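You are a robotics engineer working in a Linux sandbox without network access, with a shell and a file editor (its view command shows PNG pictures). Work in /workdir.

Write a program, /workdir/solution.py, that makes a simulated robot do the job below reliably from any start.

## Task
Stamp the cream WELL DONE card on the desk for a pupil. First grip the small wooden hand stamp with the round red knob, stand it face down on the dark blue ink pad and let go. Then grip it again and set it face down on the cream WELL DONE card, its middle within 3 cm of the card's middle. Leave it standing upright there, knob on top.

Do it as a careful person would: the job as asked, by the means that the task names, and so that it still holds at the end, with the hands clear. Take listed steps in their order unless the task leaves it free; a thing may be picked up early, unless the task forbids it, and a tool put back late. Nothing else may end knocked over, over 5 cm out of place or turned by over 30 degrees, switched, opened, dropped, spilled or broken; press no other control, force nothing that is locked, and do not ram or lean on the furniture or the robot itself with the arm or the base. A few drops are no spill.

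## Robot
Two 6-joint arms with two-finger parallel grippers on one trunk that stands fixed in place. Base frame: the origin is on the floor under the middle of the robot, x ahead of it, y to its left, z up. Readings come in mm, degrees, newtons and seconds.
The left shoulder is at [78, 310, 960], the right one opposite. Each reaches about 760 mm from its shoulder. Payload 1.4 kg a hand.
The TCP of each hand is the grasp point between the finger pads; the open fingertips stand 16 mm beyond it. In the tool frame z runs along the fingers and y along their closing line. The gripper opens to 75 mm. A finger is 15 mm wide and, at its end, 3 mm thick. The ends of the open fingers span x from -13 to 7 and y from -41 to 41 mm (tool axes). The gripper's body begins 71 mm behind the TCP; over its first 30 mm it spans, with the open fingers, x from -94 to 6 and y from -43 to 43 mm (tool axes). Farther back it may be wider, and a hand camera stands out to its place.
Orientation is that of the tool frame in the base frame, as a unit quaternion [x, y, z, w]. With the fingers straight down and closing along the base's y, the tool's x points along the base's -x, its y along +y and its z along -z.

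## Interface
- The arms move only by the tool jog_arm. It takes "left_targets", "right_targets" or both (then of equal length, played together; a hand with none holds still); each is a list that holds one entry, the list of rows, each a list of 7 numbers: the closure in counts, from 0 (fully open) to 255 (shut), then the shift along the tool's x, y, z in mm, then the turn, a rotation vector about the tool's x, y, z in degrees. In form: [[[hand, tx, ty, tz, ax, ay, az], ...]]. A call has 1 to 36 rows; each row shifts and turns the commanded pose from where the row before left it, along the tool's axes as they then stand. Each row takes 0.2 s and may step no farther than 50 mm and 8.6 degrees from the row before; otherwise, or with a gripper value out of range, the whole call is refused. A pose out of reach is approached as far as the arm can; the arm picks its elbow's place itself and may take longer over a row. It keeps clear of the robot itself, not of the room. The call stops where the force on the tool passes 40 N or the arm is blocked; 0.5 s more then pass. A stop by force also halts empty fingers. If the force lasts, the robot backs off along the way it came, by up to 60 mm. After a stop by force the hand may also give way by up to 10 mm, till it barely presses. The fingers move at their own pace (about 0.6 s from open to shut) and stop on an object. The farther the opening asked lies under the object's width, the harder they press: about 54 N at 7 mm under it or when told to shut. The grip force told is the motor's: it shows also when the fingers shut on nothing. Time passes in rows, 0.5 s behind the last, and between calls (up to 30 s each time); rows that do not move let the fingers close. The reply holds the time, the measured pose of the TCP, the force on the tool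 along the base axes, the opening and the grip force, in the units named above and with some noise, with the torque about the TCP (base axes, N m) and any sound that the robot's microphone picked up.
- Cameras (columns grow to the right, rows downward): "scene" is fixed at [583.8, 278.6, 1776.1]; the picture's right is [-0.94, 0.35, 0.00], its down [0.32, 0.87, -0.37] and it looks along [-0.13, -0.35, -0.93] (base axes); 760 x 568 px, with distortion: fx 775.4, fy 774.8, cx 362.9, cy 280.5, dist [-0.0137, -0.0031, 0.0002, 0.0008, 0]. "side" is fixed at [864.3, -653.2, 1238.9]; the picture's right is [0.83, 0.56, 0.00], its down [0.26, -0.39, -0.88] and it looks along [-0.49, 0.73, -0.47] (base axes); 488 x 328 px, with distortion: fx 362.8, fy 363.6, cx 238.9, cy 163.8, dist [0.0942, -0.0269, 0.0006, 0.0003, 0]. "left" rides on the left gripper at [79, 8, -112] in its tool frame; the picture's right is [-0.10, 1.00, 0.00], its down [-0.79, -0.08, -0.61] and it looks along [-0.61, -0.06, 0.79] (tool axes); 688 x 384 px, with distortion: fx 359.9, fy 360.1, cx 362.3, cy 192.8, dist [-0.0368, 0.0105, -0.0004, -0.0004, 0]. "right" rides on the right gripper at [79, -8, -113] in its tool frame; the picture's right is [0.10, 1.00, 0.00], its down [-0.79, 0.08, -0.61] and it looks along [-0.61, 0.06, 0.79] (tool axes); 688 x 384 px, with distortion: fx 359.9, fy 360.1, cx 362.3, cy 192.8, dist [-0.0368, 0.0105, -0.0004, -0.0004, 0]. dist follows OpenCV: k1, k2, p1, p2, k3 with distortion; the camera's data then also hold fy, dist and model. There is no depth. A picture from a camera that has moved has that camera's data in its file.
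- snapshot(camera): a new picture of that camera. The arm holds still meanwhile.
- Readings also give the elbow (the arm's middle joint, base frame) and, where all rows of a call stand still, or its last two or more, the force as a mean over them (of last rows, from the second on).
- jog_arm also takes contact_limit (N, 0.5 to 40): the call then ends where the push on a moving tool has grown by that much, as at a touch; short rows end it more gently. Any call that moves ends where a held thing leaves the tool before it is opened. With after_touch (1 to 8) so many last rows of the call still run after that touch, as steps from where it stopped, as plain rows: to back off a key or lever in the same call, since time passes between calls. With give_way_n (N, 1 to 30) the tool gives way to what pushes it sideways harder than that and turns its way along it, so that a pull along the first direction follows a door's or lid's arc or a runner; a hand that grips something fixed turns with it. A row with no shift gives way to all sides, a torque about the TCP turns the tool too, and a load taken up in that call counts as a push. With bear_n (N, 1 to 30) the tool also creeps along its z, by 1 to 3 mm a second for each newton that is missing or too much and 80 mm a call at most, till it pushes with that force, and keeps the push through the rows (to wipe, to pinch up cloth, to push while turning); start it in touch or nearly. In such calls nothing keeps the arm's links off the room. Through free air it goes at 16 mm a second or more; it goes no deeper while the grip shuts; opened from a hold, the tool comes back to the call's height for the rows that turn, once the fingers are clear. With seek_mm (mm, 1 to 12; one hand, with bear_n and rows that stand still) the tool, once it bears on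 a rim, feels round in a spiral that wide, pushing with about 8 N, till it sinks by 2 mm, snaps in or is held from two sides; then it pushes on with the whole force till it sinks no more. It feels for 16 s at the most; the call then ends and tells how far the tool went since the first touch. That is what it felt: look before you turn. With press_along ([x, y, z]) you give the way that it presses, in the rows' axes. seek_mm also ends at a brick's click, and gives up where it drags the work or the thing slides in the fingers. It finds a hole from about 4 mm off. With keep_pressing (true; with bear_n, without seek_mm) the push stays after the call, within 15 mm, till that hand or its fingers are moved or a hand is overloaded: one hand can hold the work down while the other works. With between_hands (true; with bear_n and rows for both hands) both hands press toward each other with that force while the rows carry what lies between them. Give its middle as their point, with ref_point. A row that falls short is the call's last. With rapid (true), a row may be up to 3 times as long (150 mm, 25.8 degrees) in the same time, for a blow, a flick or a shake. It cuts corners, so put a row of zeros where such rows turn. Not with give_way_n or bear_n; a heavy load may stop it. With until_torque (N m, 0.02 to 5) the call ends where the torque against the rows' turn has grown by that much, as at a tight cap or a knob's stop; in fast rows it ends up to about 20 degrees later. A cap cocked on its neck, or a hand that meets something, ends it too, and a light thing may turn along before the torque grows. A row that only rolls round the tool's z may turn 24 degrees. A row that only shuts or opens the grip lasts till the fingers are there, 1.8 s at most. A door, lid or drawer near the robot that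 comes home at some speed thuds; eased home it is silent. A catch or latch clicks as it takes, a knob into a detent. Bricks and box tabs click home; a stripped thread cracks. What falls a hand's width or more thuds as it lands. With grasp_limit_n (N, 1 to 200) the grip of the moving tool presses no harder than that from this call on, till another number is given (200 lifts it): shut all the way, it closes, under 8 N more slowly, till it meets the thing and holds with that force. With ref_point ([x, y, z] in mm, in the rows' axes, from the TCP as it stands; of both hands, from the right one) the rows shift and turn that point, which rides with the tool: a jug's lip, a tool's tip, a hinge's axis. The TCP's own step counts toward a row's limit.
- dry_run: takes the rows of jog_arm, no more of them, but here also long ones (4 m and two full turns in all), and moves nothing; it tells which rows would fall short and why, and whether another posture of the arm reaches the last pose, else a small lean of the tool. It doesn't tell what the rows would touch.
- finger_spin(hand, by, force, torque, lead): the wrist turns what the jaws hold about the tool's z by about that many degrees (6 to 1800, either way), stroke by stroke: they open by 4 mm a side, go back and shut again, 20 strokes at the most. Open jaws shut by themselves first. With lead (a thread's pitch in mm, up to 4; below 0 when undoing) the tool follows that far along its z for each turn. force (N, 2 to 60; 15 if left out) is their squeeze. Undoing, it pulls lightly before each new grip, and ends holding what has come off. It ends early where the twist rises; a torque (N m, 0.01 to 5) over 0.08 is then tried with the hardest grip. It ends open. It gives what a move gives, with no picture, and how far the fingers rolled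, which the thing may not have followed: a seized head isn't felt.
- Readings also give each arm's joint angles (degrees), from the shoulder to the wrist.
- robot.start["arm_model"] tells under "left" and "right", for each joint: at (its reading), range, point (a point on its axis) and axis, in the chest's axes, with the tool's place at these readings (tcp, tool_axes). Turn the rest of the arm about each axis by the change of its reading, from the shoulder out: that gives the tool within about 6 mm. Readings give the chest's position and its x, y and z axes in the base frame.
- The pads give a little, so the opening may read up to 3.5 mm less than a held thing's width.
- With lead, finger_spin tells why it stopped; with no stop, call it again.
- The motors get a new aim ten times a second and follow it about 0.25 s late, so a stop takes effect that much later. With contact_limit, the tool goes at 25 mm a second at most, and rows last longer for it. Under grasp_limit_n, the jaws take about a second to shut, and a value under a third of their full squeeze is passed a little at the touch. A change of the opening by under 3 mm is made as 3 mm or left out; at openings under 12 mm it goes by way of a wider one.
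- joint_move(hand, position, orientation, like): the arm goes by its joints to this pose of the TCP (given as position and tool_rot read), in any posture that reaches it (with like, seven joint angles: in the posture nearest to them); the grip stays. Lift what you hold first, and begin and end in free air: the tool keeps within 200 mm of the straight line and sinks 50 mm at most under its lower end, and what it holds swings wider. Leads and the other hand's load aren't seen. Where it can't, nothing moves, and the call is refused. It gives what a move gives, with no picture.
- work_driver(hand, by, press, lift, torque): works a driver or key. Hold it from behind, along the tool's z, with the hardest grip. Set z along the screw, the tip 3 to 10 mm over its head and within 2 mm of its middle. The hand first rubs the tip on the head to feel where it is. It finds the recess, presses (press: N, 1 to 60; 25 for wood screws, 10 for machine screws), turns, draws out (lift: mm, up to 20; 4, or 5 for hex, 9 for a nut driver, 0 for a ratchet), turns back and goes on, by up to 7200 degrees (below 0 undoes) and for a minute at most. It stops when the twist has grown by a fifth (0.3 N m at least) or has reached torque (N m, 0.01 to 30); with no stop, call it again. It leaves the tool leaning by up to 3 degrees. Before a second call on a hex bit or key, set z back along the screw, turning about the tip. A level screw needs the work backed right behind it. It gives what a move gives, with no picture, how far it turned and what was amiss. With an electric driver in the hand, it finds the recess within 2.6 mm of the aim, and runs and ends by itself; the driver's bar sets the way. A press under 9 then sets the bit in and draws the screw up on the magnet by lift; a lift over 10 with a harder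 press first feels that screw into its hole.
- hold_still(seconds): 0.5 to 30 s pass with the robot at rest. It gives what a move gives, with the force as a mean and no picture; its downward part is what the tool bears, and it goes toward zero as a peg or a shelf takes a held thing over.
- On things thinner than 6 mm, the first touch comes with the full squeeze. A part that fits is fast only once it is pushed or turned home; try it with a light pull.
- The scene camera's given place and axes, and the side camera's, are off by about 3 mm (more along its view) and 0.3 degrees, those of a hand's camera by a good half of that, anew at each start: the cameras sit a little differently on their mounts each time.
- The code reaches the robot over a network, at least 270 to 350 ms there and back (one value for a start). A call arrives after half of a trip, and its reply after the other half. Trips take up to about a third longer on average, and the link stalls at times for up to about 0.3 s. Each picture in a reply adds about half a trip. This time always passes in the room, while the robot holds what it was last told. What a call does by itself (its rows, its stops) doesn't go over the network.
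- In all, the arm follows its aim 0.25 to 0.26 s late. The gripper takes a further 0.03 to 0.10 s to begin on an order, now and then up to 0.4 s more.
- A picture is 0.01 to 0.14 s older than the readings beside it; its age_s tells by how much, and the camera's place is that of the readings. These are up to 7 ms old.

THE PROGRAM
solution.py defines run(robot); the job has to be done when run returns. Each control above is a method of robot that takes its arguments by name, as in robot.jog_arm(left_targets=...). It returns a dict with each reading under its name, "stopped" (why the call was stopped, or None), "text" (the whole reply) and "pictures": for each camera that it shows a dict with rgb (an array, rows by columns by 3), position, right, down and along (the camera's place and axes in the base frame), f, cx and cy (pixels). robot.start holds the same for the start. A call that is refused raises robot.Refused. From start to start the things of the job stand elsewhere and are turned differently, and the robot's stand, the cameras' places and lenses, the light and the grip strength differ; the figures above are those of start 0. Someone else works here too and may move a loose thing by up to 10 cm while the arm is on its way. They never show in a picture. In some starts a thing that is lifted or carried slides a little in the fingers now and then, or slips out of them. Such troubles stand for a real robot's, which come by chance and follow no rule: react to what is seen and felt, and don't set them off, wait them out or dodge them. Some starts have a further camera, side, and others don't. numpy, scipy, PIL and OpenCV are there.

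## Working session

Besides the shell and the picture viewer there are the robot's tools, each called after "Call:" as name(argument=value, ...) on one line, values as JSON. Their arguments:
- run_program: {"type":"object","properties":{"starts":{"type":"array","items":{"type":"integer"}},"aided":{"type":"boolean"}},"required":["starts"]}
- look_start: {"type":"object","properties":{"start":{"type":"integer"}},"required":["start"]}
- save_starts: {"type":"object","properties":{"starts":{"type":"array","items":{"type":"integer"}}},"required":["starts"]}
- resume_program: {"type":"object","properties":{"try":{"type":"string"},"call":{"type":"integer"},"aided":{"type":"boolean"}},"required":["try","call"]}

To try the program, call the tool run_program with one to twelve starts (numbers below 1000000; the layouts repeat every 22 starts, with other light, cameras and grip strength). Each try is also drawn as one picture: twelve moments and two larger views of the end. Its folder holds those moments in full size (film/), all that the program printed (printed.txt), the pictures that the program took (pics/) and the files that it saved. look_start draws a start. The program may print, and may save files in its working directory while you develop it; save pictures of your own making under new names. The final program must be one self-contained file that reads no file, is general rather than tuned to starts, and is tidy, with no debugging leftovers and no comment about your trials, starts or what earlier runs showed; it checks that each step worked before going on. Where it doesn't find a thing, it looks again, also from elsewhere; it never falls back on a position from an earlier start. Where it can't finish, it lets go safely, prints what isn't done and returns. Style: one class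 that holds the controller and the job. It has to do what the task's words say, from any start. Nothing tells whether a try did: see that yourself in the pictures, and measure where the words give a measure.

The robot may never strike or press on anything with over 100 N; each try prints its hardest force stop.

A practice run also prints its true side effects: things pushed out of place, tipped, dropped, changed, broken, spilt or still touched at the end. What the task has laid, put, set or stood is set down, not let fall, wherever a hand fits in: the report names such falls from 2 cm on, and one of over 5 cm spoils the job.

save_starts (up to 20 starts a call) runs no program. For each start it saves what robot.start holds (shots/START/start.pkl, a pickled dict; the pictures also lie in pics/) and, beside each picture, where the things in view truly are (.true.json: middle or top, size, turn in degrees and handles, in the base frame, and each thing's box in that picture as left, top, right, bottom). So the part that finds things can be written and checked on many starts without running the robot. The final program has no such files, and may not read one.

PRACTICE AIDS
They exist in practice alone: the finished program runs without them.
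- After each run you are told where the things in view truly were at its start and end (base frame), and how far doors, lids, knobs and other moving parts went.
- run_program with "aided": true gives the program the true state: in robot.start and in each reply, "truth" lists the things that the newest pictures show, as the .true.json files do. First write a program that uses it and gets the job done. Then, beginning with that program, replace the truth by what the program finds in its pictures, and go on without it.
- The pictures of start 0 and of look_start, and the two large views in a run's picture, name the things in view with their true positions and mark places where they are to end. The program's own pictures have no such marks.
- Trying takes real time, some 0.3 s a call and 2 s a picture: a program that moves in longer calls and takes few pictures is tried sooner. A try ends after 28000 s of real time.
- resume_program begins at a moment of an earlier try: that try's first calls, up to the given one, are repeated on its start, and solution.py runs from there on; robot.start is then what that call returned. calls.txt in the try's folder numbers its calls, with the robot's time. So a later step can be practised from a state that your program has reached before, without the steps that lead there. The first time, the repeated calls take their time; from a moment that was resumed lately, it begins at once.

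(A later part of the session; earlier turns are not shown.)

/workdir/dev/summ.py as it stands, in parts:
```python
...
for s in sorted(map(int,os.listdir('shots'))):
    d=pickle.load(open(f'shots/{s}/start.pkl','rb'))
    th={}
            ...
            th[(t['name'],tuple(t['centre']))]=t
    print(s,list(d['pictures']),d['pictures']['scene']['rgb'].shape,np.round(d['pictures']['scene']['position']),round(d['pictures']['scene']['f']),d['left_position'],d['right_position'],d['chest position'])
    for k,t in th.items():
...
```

```bash
cd /workdir; cat > dev/mont.py <<'E'
import pickle,cv2,numpy as np,sys
def mont(ims,cols,scale=1):
    ims=[cv2.resize(i,None,fx=scale,fy=scale,interpolation=cv2.INTER_AREA if scale<1 else cv2.INTER_CUBIC) for i in ims]
    h=max(i.shape[0] for i in ims);w=max(i.shape[1] for i in ims)
    rows=-(-len(ims)//cols)
    o=np.zeros((rows*h,cols*w,3),np.uint8)
    for k,i in enumerate(ims):
        o[k//cols*h:k//cols*h+i.shape[0],k%cols*w:k%cols*w+i.shape[1]]=i
    return o
if __name__=='__main__':
    for name,rng in (('a',range(0,9)),('b',range(9,18)),('c',range(18,27))):
        ims=[]
        for s in rng:
            d=pickle.load(open(f'shots/{s}/start.pkl','rb'))
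            im=d['pictures']['scene']['rgb'][...,::-1].copy()
            cv2.putText(im,str(s),(10,30),0,1,(0,255,0),2)
            ims.append(im)
        cv2.imwrite(f'dev/scene_{name}.png',mont(ims,3,0.8))
E
python3 dev/mont.py
```

```text
(no output)
```

View /workdir/dev/scene_a.png

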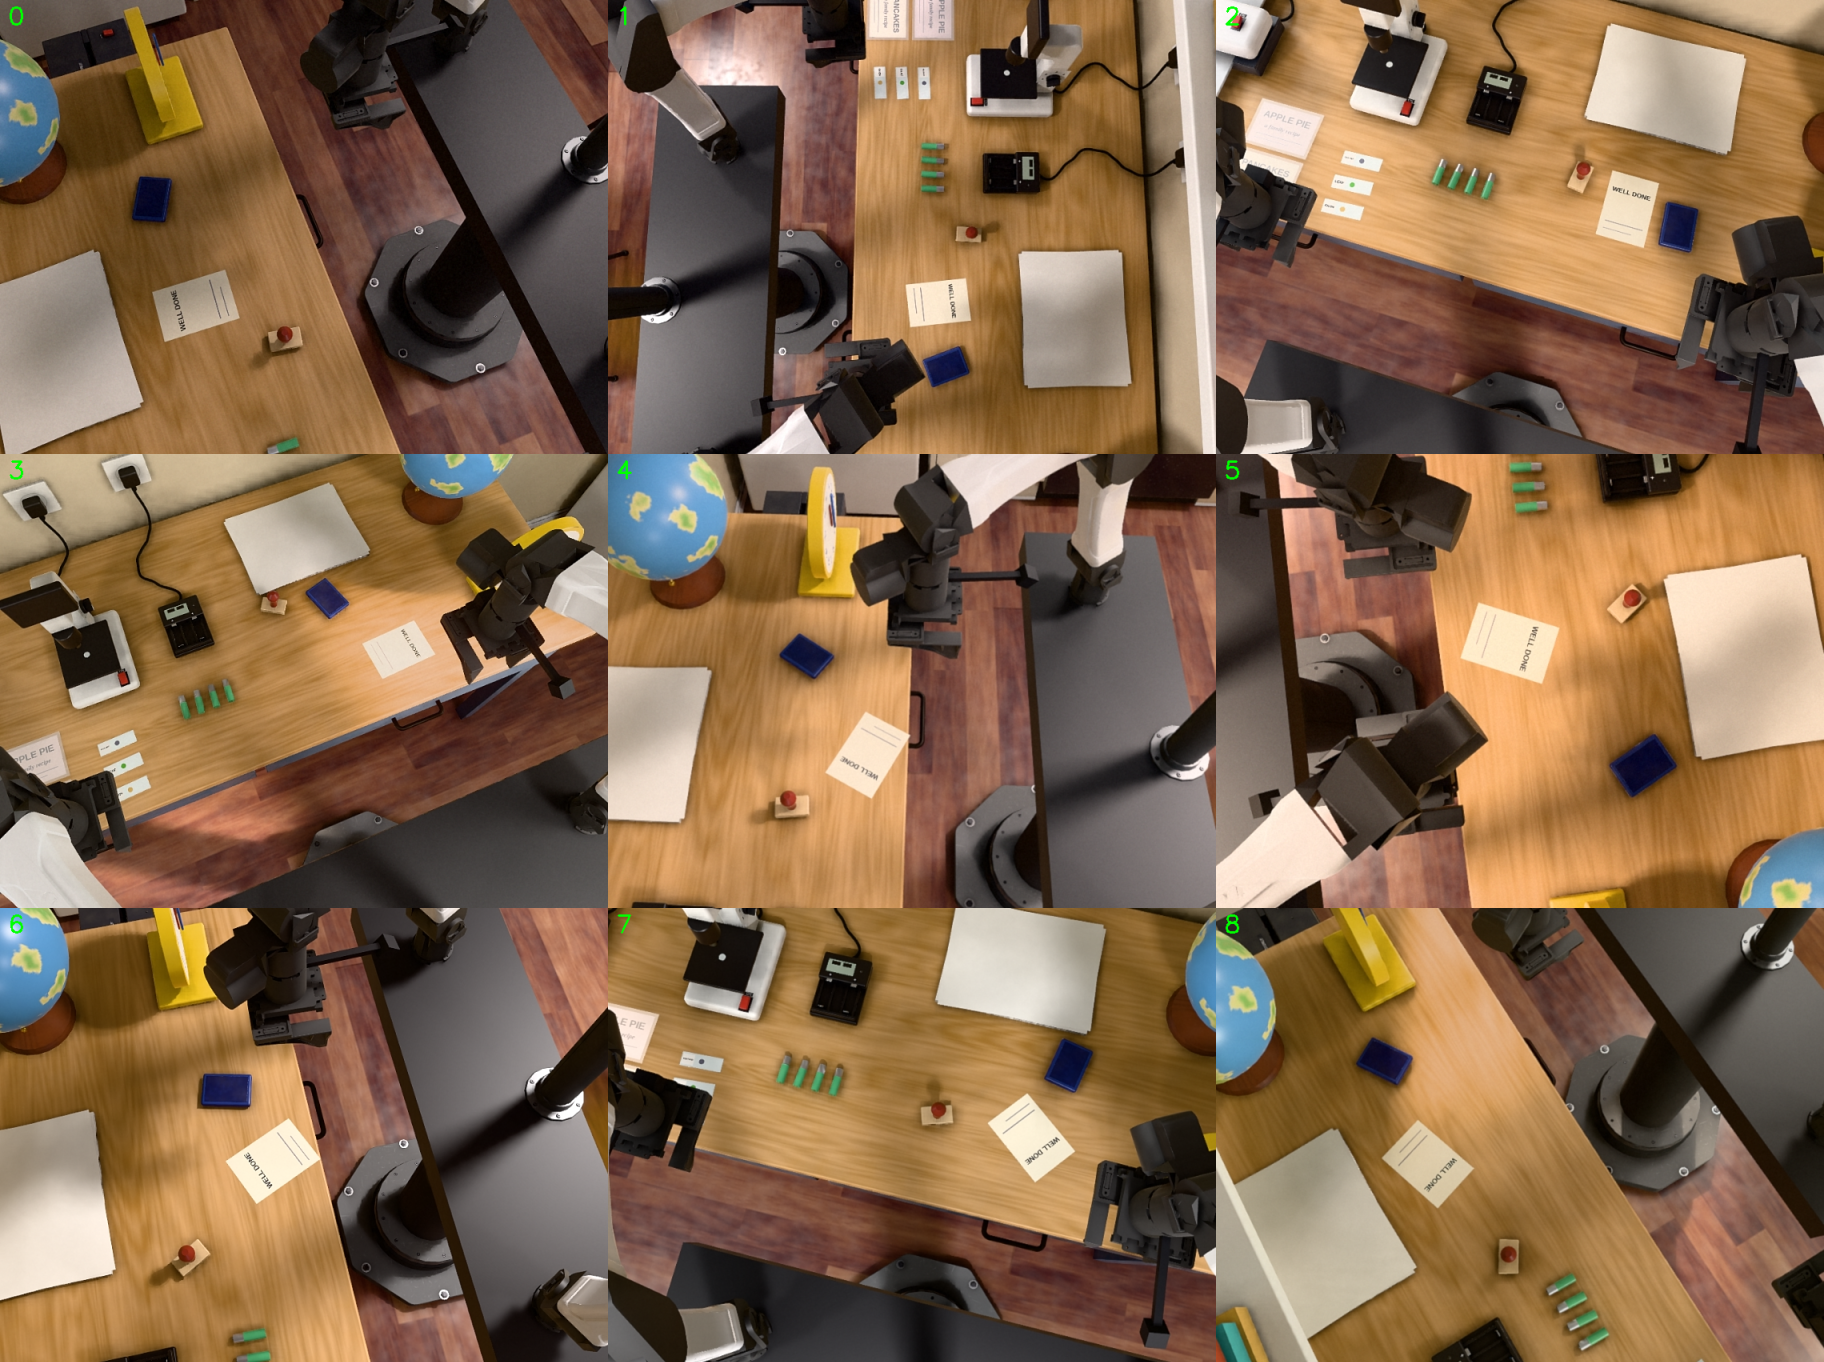

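View /workdir/dev/scene_b.png

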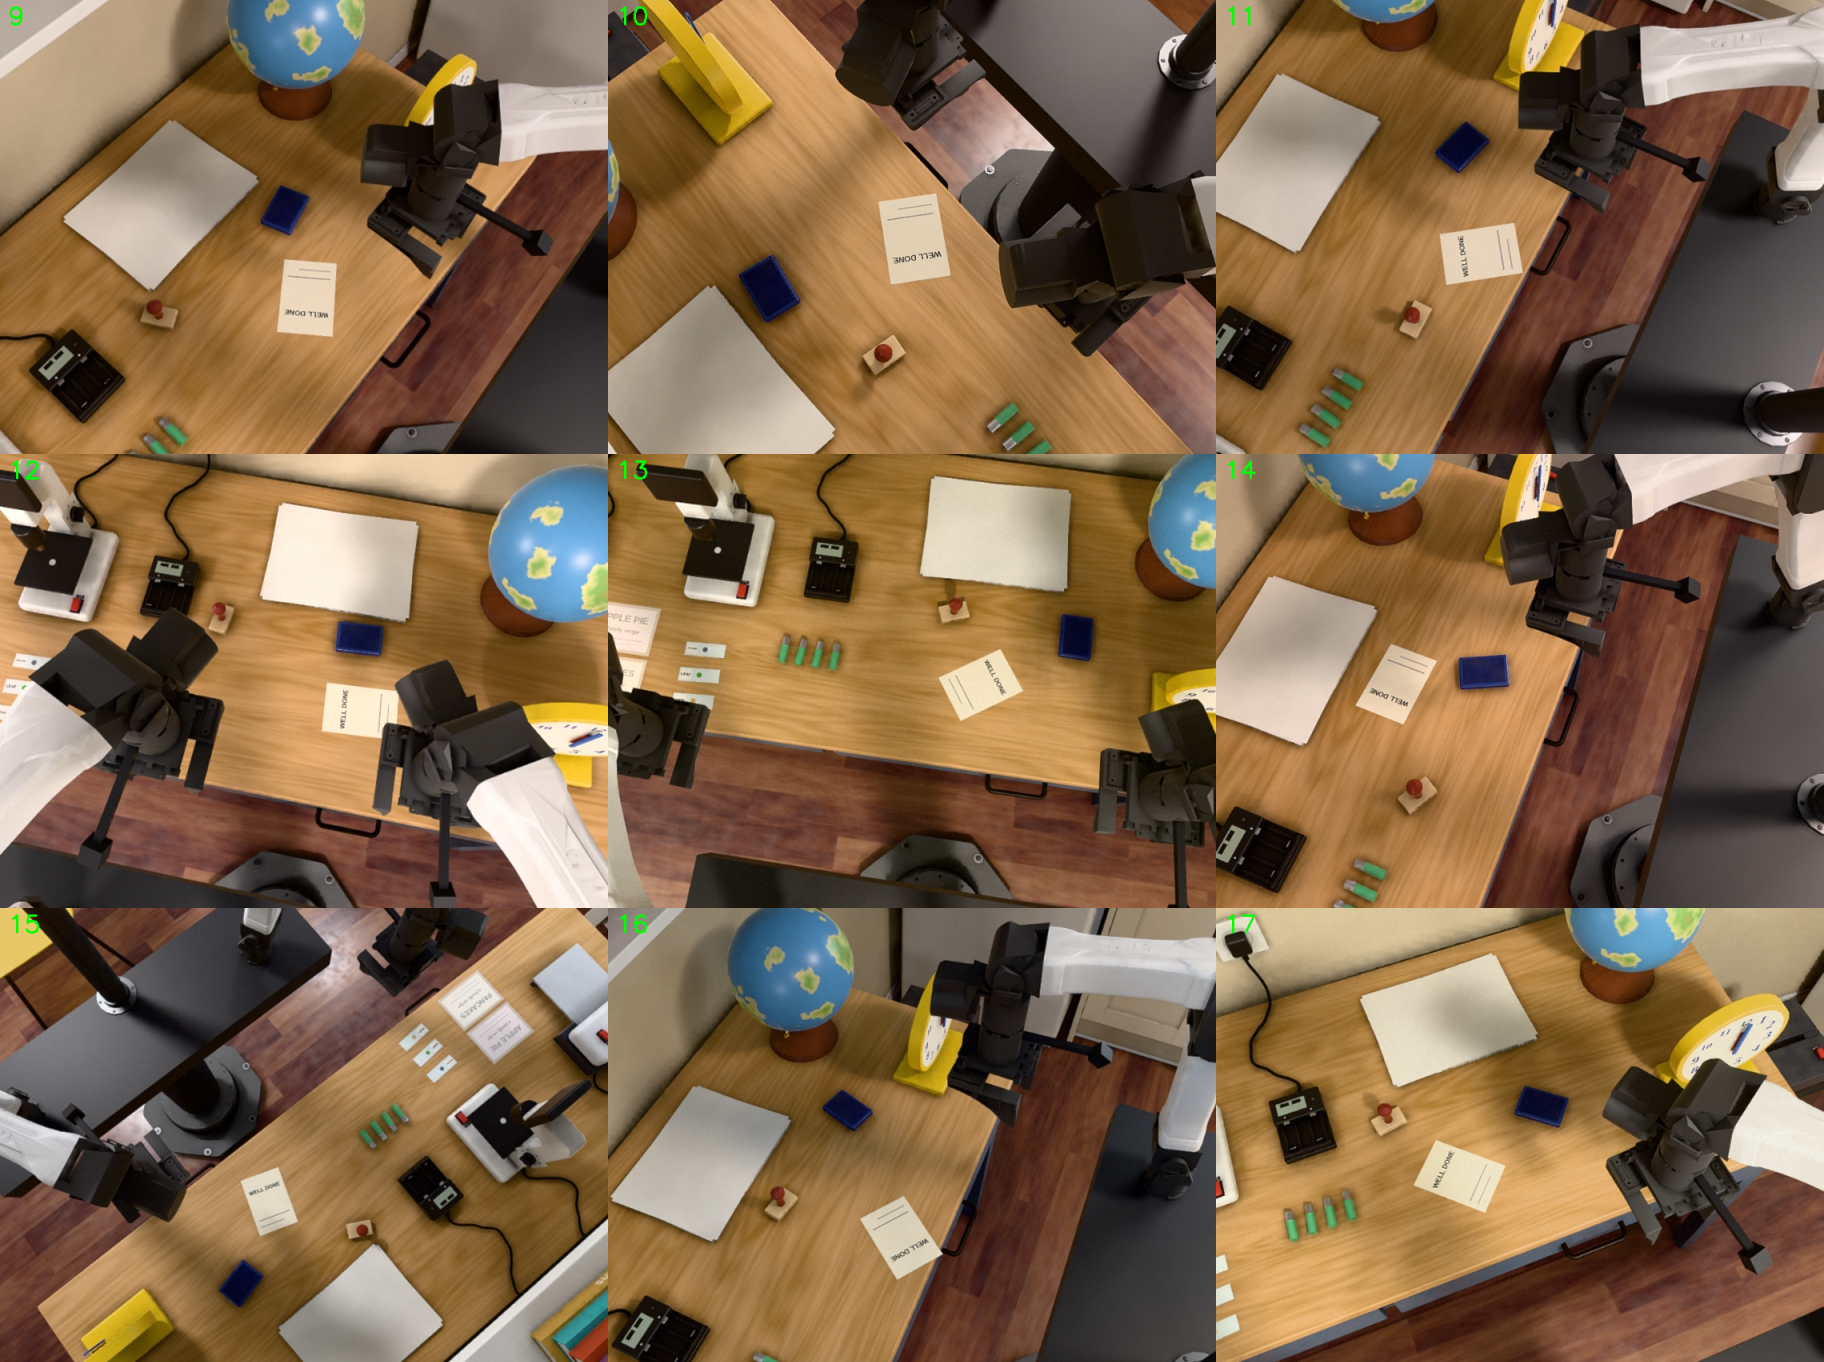

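```bash
cd /workdir; cat > dev/zoom.py <<'E'
import pickle,cv2,numpy as np,json
from mont import mont
ims=[]
for s in range(40):
    d=pickle.load(open(f'shots/{s}/start.pkl','rb'))
    for c in ('side','right','left','scene'):
        for t in json.load(open(f'shots/{s}/pics/000_{c}.true.json'))['things']:
            if t['name']=='marking stamp' and 'box' in t:
                b=t['box'];sz=max(b[2]-b[0],b[3]-b[1])
                im=d['pictures'][c]['rgb'][...,::-1].copy()
                r=int(sz*0.7)
                p=cv2.getRectSubPix(im,(2*r,2*r),((b[0]+b[2])/2,(b[1]+b[3])/2))
                p=cv2.resize(p,(200,200),interpolation=cv2.INTER_CUBIC)
                cv2.putText(p,f'{s}{c}{sz}',(2,12),0,.45,(0,255,0),1)
                ims.append((c,sz,p))
out=[]
for c in ('side','right','left','scene'):
    out+=[p for cc,sz,p in sorted([i for i in ims if i[0]==c],key=lambda i:-i[1])[:7]]
cv2.imwrite('dev/z.png',mont(out,7))
E
python3 dev/zoom.py; python3 -c "
import pickle,numpy as np
for s in range(40):
    d=pickle.load(open(f'shots/{s}/start.pkl','rb'))
    p=d['pictures']
    print(s,p['side']['position'],p['side']['f'],p['side']['rgb'].shape,p['right']['f'],p['right']['cx'],p['right']['rgb'].shape,p['right']['dist'],p['scene']['dist'][:2])
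" | head -14
```

```text
0 [ 864.3 -653.2 1238.9] 362.8 (328, 488, 3) 359.9 362.3 (384, 688, 3) [-0.0368  0.0105 -0.0004 -0.0004  0.    ] [-0.0137 -0.0031]
1 [ 238.4 -604.1 1199.3] 378.5 (328, 488, 3) 359.9 362.3 (384, 688, 3) [-0.0368  0.0105 -0.0004 -0.0004  0.    ] [-0.0137 -0.0031]
2 [ 687.7 -638.  1107.2] 382.6 (328, 488, 3) 359.9 362.3 (384, 688, 3) [-0.0368  0.0105 -0.0004 -0.0004  0.    ] [-0.0137 -0.0031]
3 [ -45.7 -943.8 1234.9] 433.2 (328, 488, 3) 359.9 362.3 (384, 688, 3) [-0.0368  0.0105 -0.0004 -0.0004  0.    ] [-0.0137 -0.0031]
4 [ 543.3  886.1 1202.2] 433.2 (328, 488, 3) 359.9 362.3 (384, 688, 3) [-0.0368  0.0105 -0.0004 -0.0004  0.    ] [-0.0137 -0.0031]
5 [ 617.5 -724.  1183. ] 401.8 (328, 488, 3) 359.9 362.3 (384, 688, 3) [-0.0368  0.0105 -0.0004 -0.0004  0.    ] [-0.0137 -0.0031]
6 [ 177.6 -950.4 1346. ] 433.2 (328, 488, 3) 359.9 362.3 (384, 688, 3) [-0.0368  0.0105 -0.0004 -0.0004  0.    ] [-0.0137 -0.0031]
7 [ 555.6  920.8 1134. ] 433.2 (328, 488, 3) 359.9 362.3 (384, 688, 3) [-0.0368  0.0105 -0.0004 -0.0004  0.    ] [-0.0137 -0.0031]
8 [ 440.   940.4 1219.2] 433.2 (328, 488, 3) 359.9 362.3 (384, 688, 3) [-0.0368  0.0105 -0.0004 -0.0004  0.    ] [-0.0137 -0.0031]
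9 [  50.5 -904.5 1247. ] 433.2 (328, 488, 3) 359.9 362.3 (384, 688, 3) [-0.0368  0.0105 -0.0004 -0.0004  0.    ] [-0.0137 -0.0031]
10 [ 157.1  594.1 1237.2] 433.2 (328, 488, 3) 359.9 362.3 (384, 688, 3) [-0.0368  0.0105 -0.0004 -0.0004  0.    ] [-0.0137 -0.0031]
11 [ 413.7 -692.  1246.8] 366.8 (328, 488, 3) 359.9 362.3 (384, 688, 3) [-0.0368  0.0105 -0.0004 -0.0004  0.    ] [-0.0137 -0.0031]
12 [ 129.3  677.4 1178.4] 433.2 (328, 488, 3) 359.9 362.3 (384, 688, 3) [-0.0368  0.0105 -0.0004 -0.0004  0.    ] [-0.0137 -0.0031]
13 [  23.1 -557.4 1052.1] 433.2 (328, 488, 3) 359.9 362.3 (384, 688, 3) [-0.0368  0.0105 -0.0004 -0.0004  0.    ] [-0.0137 -0.0031]
```

View /workdir/dev/z.png

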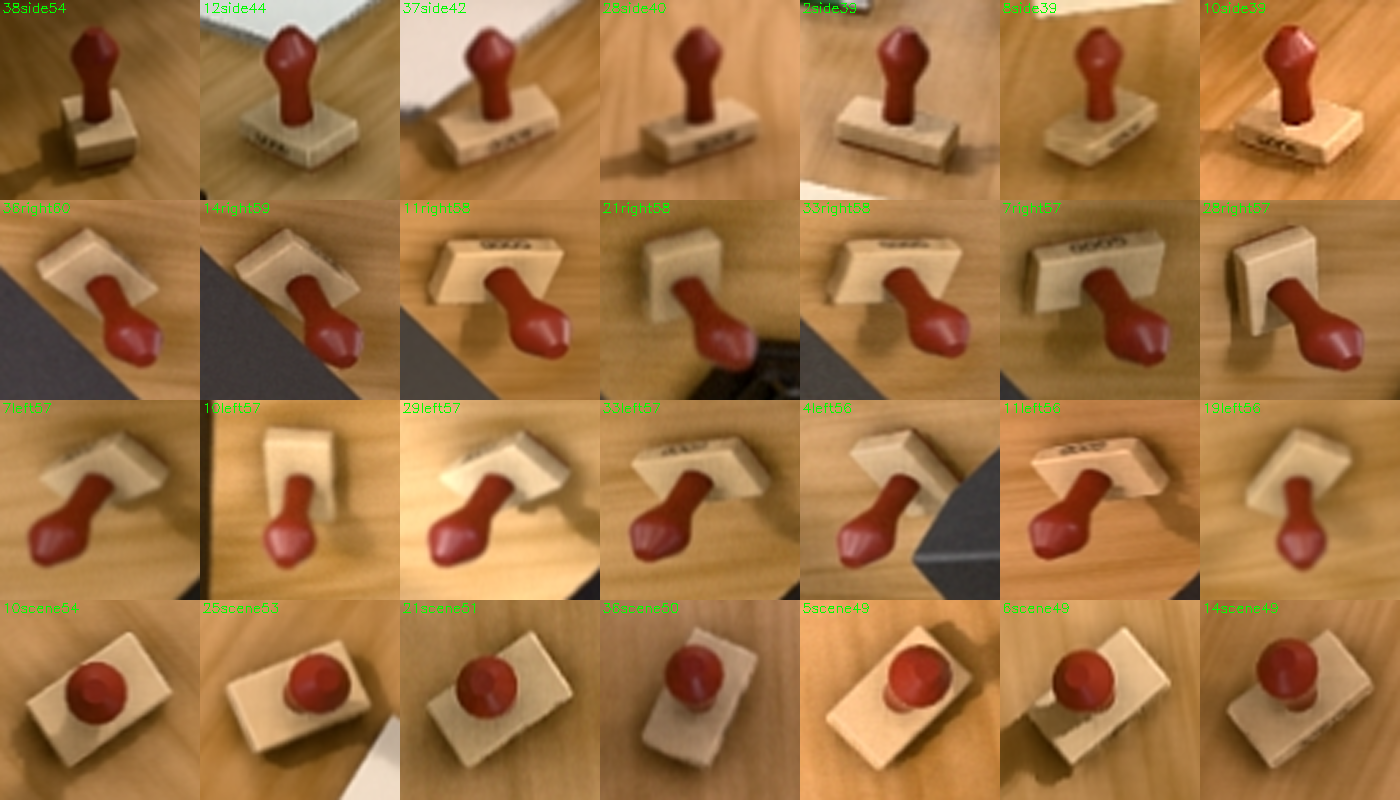

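```bash
cd /workdir; cat > dev/kin.py <<'E'
import numpy as np,pickle
from scipy.spatial.transform import Rotation as Rot
class Arm:
    def __init__(s,m,chest):
        keep=[0,1,3,4,5,6]; s.keep=keep
        s.at=np.array(m['at'])[keep]; s.rng=np.array(m['range'])[keep]
        s.pt=np.array(m['point'])[keep]+chest; s.ax=np.array(m['axis'])[keep]; s.ax/=np.linalg.norm(s.ax,axis=1)[:,None]
        s.tcp=np.array(m['tcp'])+chest; s.R=Rot.from_matrix(np.array(m['tool_axes']).T).as_matrix()
    def fk(s,q):
        R=np.eye(3);t=np.zeros(3);P=[];A=[]
        Rs=Rot.from_rotvec(s.ax*np.radians(q-s.at)[:,None]).as_matrix()
        for i in range(6):
            P.append(R@s.pt[i]+t);A.append(R@s.ax[i])
            t=R@(s.pt[i]-Rs[i]@s.pt[i])+t;R=R@Rs[i]
        return R@s.tcp+t,R@s.R,np.array(P),np.array(A)
    def ik(s,p,R,q=None):
        q=s.at.copy() if q is None else q.copy()
        for it in range(60):
            pp,RR,P,A=s.fk(q)
            e=np.r_[p-pp,200*Rot.from_matrix(R@RR.T).as_rotvec()]
            if np.linalg.norm(e)<0.3: return q,0
            J=np.vstack([np.cross(A,pp-P).T,200*A.T])
            dq=np.degrees(np.linalg.solve(J.T@J+100*np.eye(6),J.T@e))
            dq*=min(1,20/np.abs(dq).max())
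            q=np.clip(q+dq,s.rng[:,0],s.rng[:,1])
        return q,np.linalg.norm(e)
def tool(yaw,lean):
    return Rot.from_euler('ZY',[yaw,180-lean],degrees=True).as_matrix()
if __name__=='__main__':
    d=pickle.load(open('shots/0/start.pkl','rb'))
    a=Arm(d['arm_model']['right'],np.array(d['chest position']))
    print(tool(0,0).round(2),tool(0,40).round(2))
    for lean in (-30,-15,0,10,20,30,40,45,50,55,60,65,70):
        out=[]
        for r in range(200,800,5):
            q,e=a.ik(np.array([60+r,-300,802]),tool(0,lean))
            if e==0: out.append((r,q.round()))
        print(lean,out[0],out[-3],out[-1])
E
python3 dev/kin.py; python3 - <<'E'
import json,numpy as np
for s in range(22):
    th={t['name']:t for c in ('scene','right','left','side') for t in json.load(open(f'/workdir/shots/{s}/pics/000_{c}.true.json'))['things']}
    o=[]
    for n in ('marking stamp','ink pad','award card'):
        c=np.array(th[n]['centre'][:2]); o.append([round(np.linalg.norm(c-[60,y])) for y in (300,-300)])
    print(s,o,'leg1',min(max(o[0][0],o[1][0]),max(o[0][1],o[1][1])),'leg2',min(max(o[2][0],o[1][0]),max(o[2][1],o[1][1])),th.get('teaching clock',{}).get('centre'),th.get('battery charger'))
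E
```

```text
[[-1.  0.  0.]
 [ 0.  1.  0.]
 [-0.  0. -1.]] [[-0.77  0.    0.64]
 [ 0.    1.    0.  ]
 [-0.64  0.   -0.77]]
-30 (200, array([  0.,  38., 112.,  61.,  90.,   0.])) (330, array([ 0., 62., 63., 84., 90.,  0.])) (340, array([ 0., 65., 58., 87., 90.,  0.]))
-15 (200, array([  0.,  24., 125.,  46.,  90.,   0.])) (410, array([ 0., 68., 44., 83., 90.,  0.])) (420, array([ 0., 73., 34., 88., 90.,  0.]))
0 (200, array([  0.,  10., 139.,  31.,  90.,   0.])) (475, array([ 0., 69., 37., 74., 90.,  0.])) (485, array([ 0., 77., 21., 82., 90.,  0.]))
10 (200, array([  0.,   1., 148.,  21.,  90.,   0.])) (515, array([ 0., 68., 39., 63., 90.,  0.])) (525, array([ 0., 75., 25., 70., 90.,  0.]))
20 (200, array([  0.,  -9., 157.,  11.,  90.,   0.])) (560, array([ 0., 69., 37., 54., 90.,  0.])) (570, array([ 0., 77., 21., 62., 90.,  0.]))
30 (200, array([  0., -17., 167.,   1.,  90.,   0.])) (600, array([ 0., 69., 40., 41., 90.,  0.])) (610, array([ 0., 75., 27., 47., 90.,  0.]))
40 (210, array([  0., -21., 174., -13.,  90.,   0.])) (640, array([ 0., 71., 41., 29., 90.,  0.])) (650, array([ 0., 77., 29., 35., 90.,  0.]))
45 (235, array([  0., -12., 174., -27.,  90.,   0.])) (660, array([ 0., 72., 40., 23., 90.,  0.])) (670, array([ 0., 78., 28., 29., 90.,  0.]))
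50 (260, array([  0.,  -2., 174., -42.,  90.,   0.])) (680, array([ 0., 75., 38., 17., 90.,  0.])) (690, array([ 0., 82., 23., 25., 90.,  0.]))
55 (280, array([  0.,   7., 174., -56.,  90.,   0.])) (695, array([ 0., 76., 39., 10., 90.,  0.])) (705, array([ 0., 82., 26., 17., 90.,  0.]))
60 (295, array([  0.,  17., 174., -71.,  90.,   0.])) (710, array([ 0., 78., 39.,  3., 90.,  0.])) (720, array([ 0., 84., 26., 10., 90.,  0.]))
65 (305, array([  0.,  28., 174., -88.,  90.,   0.])) (725, array([ 0., 81., 37., -2., 90.,  0.])) (735, array([ 0., 89., 19.,  7., 90.,  0.]))
70 (365, array([  0.,  35., 163., -87.,  90.,   0.])) (735, array([  0.,  82.,  38., -10.,  90.,   0.])) (745, array([ 0., 90., 22., -2., 90.,  0.]))
0 [[510, 605], [805, 606], [668, 649]] leg1 606 leg2 649 [585.0, -430.0, 857.0] None
1 [[527, 671], [628, 483], [532, 530]] leg1 628 leg2 530 [485.0, -430.0, 857.0] None
2 [[602, 636], [680, 519], [627, 562]] leg1 636 leg2 562 None None
3 [[677, 707], [709, 635], [642, 446]] leg1 707 leg2 635 [535.0, -480.0, 857.0] None
4 [[537, 617], [711, 505], [493, 464]] leg1 617 leg2 505 [535.0, -430.0, 857.0] None
5 [[640, 705], [752, 600], [490, 534]] leg1 705 leg2 600 [535.0, -430.0, 857.0] None
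6 [[527, 641], [602, 411], [464, 435]] leg1 602 leg2 435 [485.0, -430.0, 857.0] None
7 [[450, 576], [681, 587], [546, 475]] leg1 587 leg2 587 [485.0, -380.0, 857.0] None
8 [[531, 734], [729, 551], [633, 643]] leg1 729 leg2 643 [535.0, -380.0, 857.0] None
9 [[582, 744], [676, 575], [508, 503]] leg1 676 leg2 575 [485.0, -380.0, 857.0] None
10 [[566, 588], [725, 575], [515, 409]] leg1 588 leg2 575 [485.0, -480.0, 857.0] {'name': 'battery charger', 'centre': [655.0, 230.0, 764.0], 'size': [90.0, 120.0, 28.0], 'yaw': -90.0, 'tilt': 0, 'foot_top_z': [750.0, 778.0], 'box': [-15, 295, 46, 335]}
11 [[467, 593], [711, 522], [515, 468]] leg1 593 leg2 522 [535.0, -430.0, 857.0] None
12 [[561, 760], [660, 623], [564, 491]] leg1 660 leg2 623 [485.0, -380.0, 857.0] None
13 [[632, 708], [732, 597], [542, 562]] leg1 708 leg2 597 [535.0, -380.0, 857.0] None
14 [[474, 652], [576, 496], [648, 646]] leg1 576 leg2 646 [535.0, -380.0, 857.0] None
15 [[648, 734], [723, 558], [546, 525]] leg1 723 leg2 558 [535.0, -430.0, 857.0] None
16 [[688, 642], [824, 578], [537, 433]] leg1 642 leg2 578 [535.0, -480.0, 857.0] None
17 [[659, 812], [689, 623], [547, 653]] leg1 689 leg2 653 [585.0, -380.0, 857.0] None
18 [[509, 501], [788, 562], [598, 642]] leg1 562 leg2 642 [535.0, -480.0, 857.0] None
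19 [[571, 729], [675, 587], [545, 599]] leg1 675 leg2 599 None None
20 [[433, 668], [622, 595], [464, 450]] leg1 622 leg2 595 [485.0, -380.0, 857.0] None
21 [[492, 711], [604, 438], [494, 494]] leg1 604 leg2 494 [485.0, -380.0, 857.0] None
```

```bash
cd /workdir; cat > solution.py <<'E'
import numpy as np, pickle
from scipy.spatial.transform import Rotation as Rot
def tool(yaw,lean): return Rot.from_euler('ZY',[yaw,180-lean],degrees=True)
class J:
    def __init__(s,robot):
        s.r=robot; s.last=robot.start; s.log=[]
        s.cmd={h:s.pose(h) for h in('left','right')}; s.grip={'left':0,'right':0}
        s.truth={t['name']:t for t in robot.start['truth']} if isinstance(robot.start['truth'],list) else print(robot.start['truth'])
    def pose(s,h): return np.array(s.last[h+'_position']),Rot.from_quat(s.last[h+'_tool_rot'])
    def note(s,tag,h):
        p,R=s.pose(h);c,C=s.cmd[h]
        st=[t for t in s.last.get('truth',[]) if t['name']=='marking stamp']
        print(tag,'t',s.last['time_s'],'cmd',c.round(1),'err',(p-c).round(1),(R*C.inv()).as_rotvec(degrees=True).round(1),'F',s.last[h+'_force'],'gap',s.last[h+'_finger_gap'],s.last[h+'_grasp_force'],s.last['stopped'],list(s.last['pictures']),[(t['centre'],t['tilt'],t['yaw']) for t in st])
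        s.log.append((tag,h,s.last))
    def move(s,h,p,R,step=30,tag='',hold=0,**kw):
        c,C=s.cmd[h]; rv=(C.inv()*R).as_rotvec(degrees=True)
        n=int(max(1,np.ceil(np.linalg.norm(p-c)/step),np.ceil(np.linalg.norm(rv)/6)))
        rows=[]
        for i in range(n):
            Ci=C*Rot.from_rotvec(rv*i/n,degrees=True)
            rows.append([s.grip[h],*map(float,Ci.inv().apply((p-c)/n)),*map(float,rv/n)])
        rows+=[[s.grip[h],0,0,0,0,0,0]]*hold
        s.last=s.r.jog_arm(**{h+'_targets':[rows]},**kw); s.cmd[h]=(np.array(p,float),R); s.note(tag,h)
    def snap(s,h,cam,tag):
        r=s.r.snapshot(camera=cam); print('snap keys',list(r)) if tag=='hover' else 0
        s.last={**s.last,**r}; s.note('snap '+tag,h)
    def run(s):
        h='right'; k=np.array(s.truth['marking stamp']['centre']);k[2]=802
        yaw=np.degrees(np.arctan2(k[1]+300,k[0]-60)); R=tool(yaw,45); z=R.apply([0,0,1])
        s.move(h,k-120*z+[0,0,0],R,tag='hover')
        print(s.last['text'])
        s.snap(h,h,'hover'); s.snap(h,'scene','hover2')
        s.move(h,*s.cmd[h],tag='zero');s.move(h,*s.cmd[h],tag='zero')
        s.move(h,k-60*z,R,tag='near',step=15); s.snap(h,h,'near')
        for i in range(4): s.move(h,s.cmd[h][0]+[0,0,3],R,tag='up3')
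        for i in range(6): s.move(h,s.cmd[h][0]-[0,0,3],R,tag='dn3')
        for i in range(4): s.move(h,s.cmd[h][0]+R.apply([0,3,0]),R,tag='y3')
        for i in range(6): s.move(h,s.cmd[h][0]-R.apply([0,3,0]),R,tag='-y3')
        s.move(h,k-30*z,R,tag='near2',step=10); s.snap(h,h,'near2')
        e=s.pose(h)[0]-s.cmd[h][0]
        s.move(h,k-e,R,tag='at',step=10); s.snap(h,h,'at'); s.snap(h,'scene','at');s.snap(h,'side','at')
        s.grip[h]=255; s.move(h,*s.cmd[h],tag='close',hold=3,grasp_limit_n=25); s.snap(h,h,'closed')
        s.move(h,s.cmd[h][0]+[0,0,40],R,tag='lift',step=10); s.snap(h,h,'lift')
        k=np.array(s.truth['ink pad']['centre']);k[2]=814
        yaw=np.degrees(np.arctan2(k[1]+300,k[0]-60)); R=tool(yaw,45); z=R.apply([0,0,1])
        s.move(h,k+[0,0,30],R,tag='overpad',step=20); s.snap(h,h,'overpad');s.snap(h,'scene','overpad')
        for i in range(14): 
            s.move(h,s.cmd[h][0]-[0,0,3],R,tag='dn3')
        s.snap(h,h,'down')
        s.grip[h]=0; s.move(h,*s.cmd[h],tag='open',hold=3); s.snap(h,h,'open')
        s.move(h,s.cmd[h][0]-80*z,R,tag='back',step=15); s.snap(h,h,'back')
def run(robot):
    j=J(robot)
    try: j.run()
    finally: pickle.dump(j.log,open('log.pkl','wb'))
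E
```

```text
(no output)
```

Call:
run_program(starts=[0], aided=true)

```text
start 0: the program ran to its end; ended at 67 s after 59 calls; force stops 0; side effects: none; picture: runs/003_start0/film.png
truly, at the start (base frame, mm): marking stamp middle [524.0, 88.0, 782.0], turned 170.0 degrees; ink pad middle [662.0, -234.0, 756.0], turned 65.0 degrees; award card middle [646.0, -21.0, 751.0], turned -92.0 degrees; specimen slide middle [465.0, 490.0, 751.0], turned -87.0 degrees; specimen slide middle [515.0, 490.0, 751.0], turned -86.0 degrees; specimen slide middle [565.0, 490.0, 751.0], turned -87.0 degrees; recipe card in a pouch middle [480.0, 660.0, 751.0], turned -90.0 degrees; rechargeable battery middle [585.0, 340.0, 757.0], turned -2.0 degrees; rechargeable battery middle [585.0, 308.0, 757.0], turned -5.0 degrees; teaching clock minute hand middle [566.0, -430.0, 899.0], turned to -0.0 degrees (shut 0.0, open 360.0); teaching clock hour hand middle [572.0, -430.0, 887.0], turned to 0.0 degrees (shut 0.0, open 360.0); rechargeable battery middle [585.0, 276.0, 757.0], turned -3.0 degrees; rechargeable battery middle [585.0, 244.0, 757.0], turned -2.0 degrees; teaching clock middle [585.0, -430.0, 857.0], turned -90.0 degrees; recipe card in a pouch middle [585.0, 660.0, 751.0], turned -90.0 degrees; microscope lamp switch middle [680.0, 435.0, 784.0], turned to 0.0 degrees (shut 0.0, open 24.0)
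truly, at the end (base frame, mm): marking stamp middle [594.0, -39.0, 783.0], turned 172.0 degrees; ink pad middle [662.0, -234.0, 756.0], turned 65.0 degrees; award card middle [670.0, -35.0, 751.0], turned -86.0 degrees; rock drawer middle [599.0, -130.0, 645.0], slid to 0.0 (shut 0.0, open 336.0); specimen slide middle [465.0, 490.0, 751.0], turned -87.0 degrees; specimen slide middle [515.0, 490.0, 751.0], turned -86.0 degrees; rechargeable battery middle [585.0, 244.0, 757.0], turned -2.0 degrees; teaching clock hour hand middle [572.0, -430.0, 887.0], turned to 0.0 degrees (shut 0.0, open 360.0); teaching clock minute hand middle [566.0, -430.0, 899.0], turned to -0.0 degrees (shut 0.0, open 360.0); teaching clock middle [585.0, -430.0, 857.0], turned -90.0 degrees; blank sheet of paper middle [885.0, -30.0, 758.0], its own corners [[784.0, -175.0, 758.0], [1000.0, -164.0, 758.0], [986.0, 115.0, 758.0], [770.0, 104.0, 758.0]], 100% lying open; stack of spare paper middle [885.0, -30.0, 754.0], turned 0.0 degrees; rechargeable battery middle [585.0, 276.0, 757.0], turned -3.0 degrees; specimen slide middle [565.0, 490.0, 751.0], turned -87.0 degrees; recipe card in a pouch middle [480.0, 660.0, 751.0], turned -90.0 degrees; second charger spring contact middle [709.0, 257.0, 772.0], slid to -0.0 (shut 0.0, open 5.0)
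truly, parts that move: teaching clock minute hand turns from 0 (shut) to 360 (open) degrees: -0 at the start, -0 to -0 on the way, -0 at the end; teaching clock hour hand turns from 0 (shut) to 360 (open) degrees: 0 at the start, 0 to 0 on the way, 0 at the end; microscope lamp switch turns from 0 (shut) to 24 (open) degrees: 0 at the start, 0 to 0 on the way, 0 at the end; rock drawer slides from 0 (shut) to 336 (open) mm: 0 at the start, 0 to 0 on the way, 0 at the end; second charger spring contact slides from 0 (shut) to 5 (open) mm: -0 at the start, -0 to -0 on the way, -0 at the end; first charger spring contact slides from 0 (shut) to 5 (open) mm: -0 at the start, -0 to -0 on the way, -0 at the end
.0], 2, 164.0)]
dn3 t 50.1 cmd [ 662. -234.  832.] err [-74.2 174.6  -3.9] [-0.1  0.3 18.1] F [-0.6, 0.5, 2.7] gap 0.0 41.6 None [] [([586.0, -46.0, 783.0], 2, 164.0)]
dn3 t 51.2 cmd [ 662. -234.  829.] err [-73.6 174.4  -4.4] [-0.1  0.1 18.1] F [-2.9, -1.8, 0.9] gap 0.0 41.9 None [] [([586.0, -46.0, 783.0], 2, 164.0)]
dn3 t 52.3 cmd [ 662. -234.  826.] err [-73.5 174.6  -4.1] [-0.1  0.3 18.1] F [0.0, 0.5, 1.8] gap 0.0 41.2 None [] [([586.0, -46.0, 783.0], 2, 164.0)]
dn3 t 53.4 cmd [ 662. -234.  823.] err [-73.1 174.4  -3.2] [-0.1 -0.  18.1] F [-3.1, -1.3, 1.6] gap 0.0 41.4 None [] [([586.0, -46.0, 783.0], 2, 164.0)]
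dn3 t 54.5 cmd [ 662. -234.  820.] err [-72.1 175.5  -0.8] [ 0.  -0.4 18.1] F [0.7, 0.9, 2.9] gap 0.0 41.6 None [] [([586.0, -46.0, 783.0], 2, 164.0)]
dn3 t 55.5 cmd [ 662. -234.  817.] err [-71.1 175.9  -0.2] [ 0.1 -0.6 18.1] F [-5.3, -2.4, 2.6] gap 0.0 41.8 None [] [([586.0, -46.0, 783.0], 3, 164.0)]
dn3 t 56.5 cmd [ 662. -234.  814.] err [-70.2 176.1   1.2] [ 0.2 -0.9 18.1] F [-1.7, -0.9, 3.5] gap 0.0 41.4 None [] [([586.0, -45.0, 783.0], 3, 164.0)]
dn3 t 57.6 cmd [ 662. -234.  811.] err [-69.3 176.3   1.5] [ 0.2 -1.1 17.9] F [0.1, -1.2, 2.8] gap 0.0 41.7 None [] [([585.0, -45.0, 784.0], 4, 164.0)]
dn3 t 58.6 cmd [ 662. -234.  808.] err [-68.2 175.3   3. ] [ 0.2 -1.3 17.9] F [3.0, 1.2, 2.4] gap 0.0 41.7 None [] [([585.0, -45.0, 784.0], 5, 164.0)]
dn3 t 59.7 cmd [ 662. -234.  805.] err [-67.5 175.8   3.7] [ 0.2 -1.4 17.9] F [0.2, -0.1, 4.5] gap 0.0 41.1 None [] [([585.0, -45.0, 784.0], 5, 164.0)]
dn3 t 60.8 cmd [ 662. -234.  802.] err [-65.9 176.6   6.1] [ 0.3 -1.9 17.8] F [4.3, 2.0, 1.9] gap 0.0 41.4 None [] [([586.0, -45.0, 783.0], 3, 165.0)]
snap down t 60.8 cmd [ 662. -234.  802.] err [-65.9 176.6   6.1] [ 0.3 -1.9 17.8] F [4.3, 2.0, 1.9] gap 0.0 41.4 None ['right'] [([586.0, -45.0, 783.0], 3, 165.0)]
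open t 63.4 cmd [ 662. -234.  802.] err [-58.7 176.1  10.8] [ 0.5 -3.9 17.1] F [-0.1, -0.1, 3.2] gap 74.9 0.0 None [] [([583.0, -23.0, 789.0], 26, -174.0)]
snap open t 63.4 cmd [ 662. -234.  802.] err [-58.7 176.1  10.8] [ 0.5 -3.9 17.1] F [-0.1, -0.1, 3.2] gap 74.9 0.0 None ['right'] [([583.0, -23.0, 789.0], 26, -174.0)]
back t 66.0 cmd [ 605.8 -240.2  858.6] err [-66.3 155.7 -14.7] [-0.4  0.5 17.6] F [6.5, 3.0, -1.8] gap 74.9 0.1 None [] [([594.0, -39.0, 783.0], 2, 172.0)]
snap back t 66.0 cmd [ 605.8 -240.2  858.6] err [-66.3 155.7 -14.7] [-0.4  0.5 17.6] F [6.5, 3.0, -1.8] gap 74.9 0.1 None ['right'] [([594.0, -39.0, 783.0], 2, 172.0)]
```

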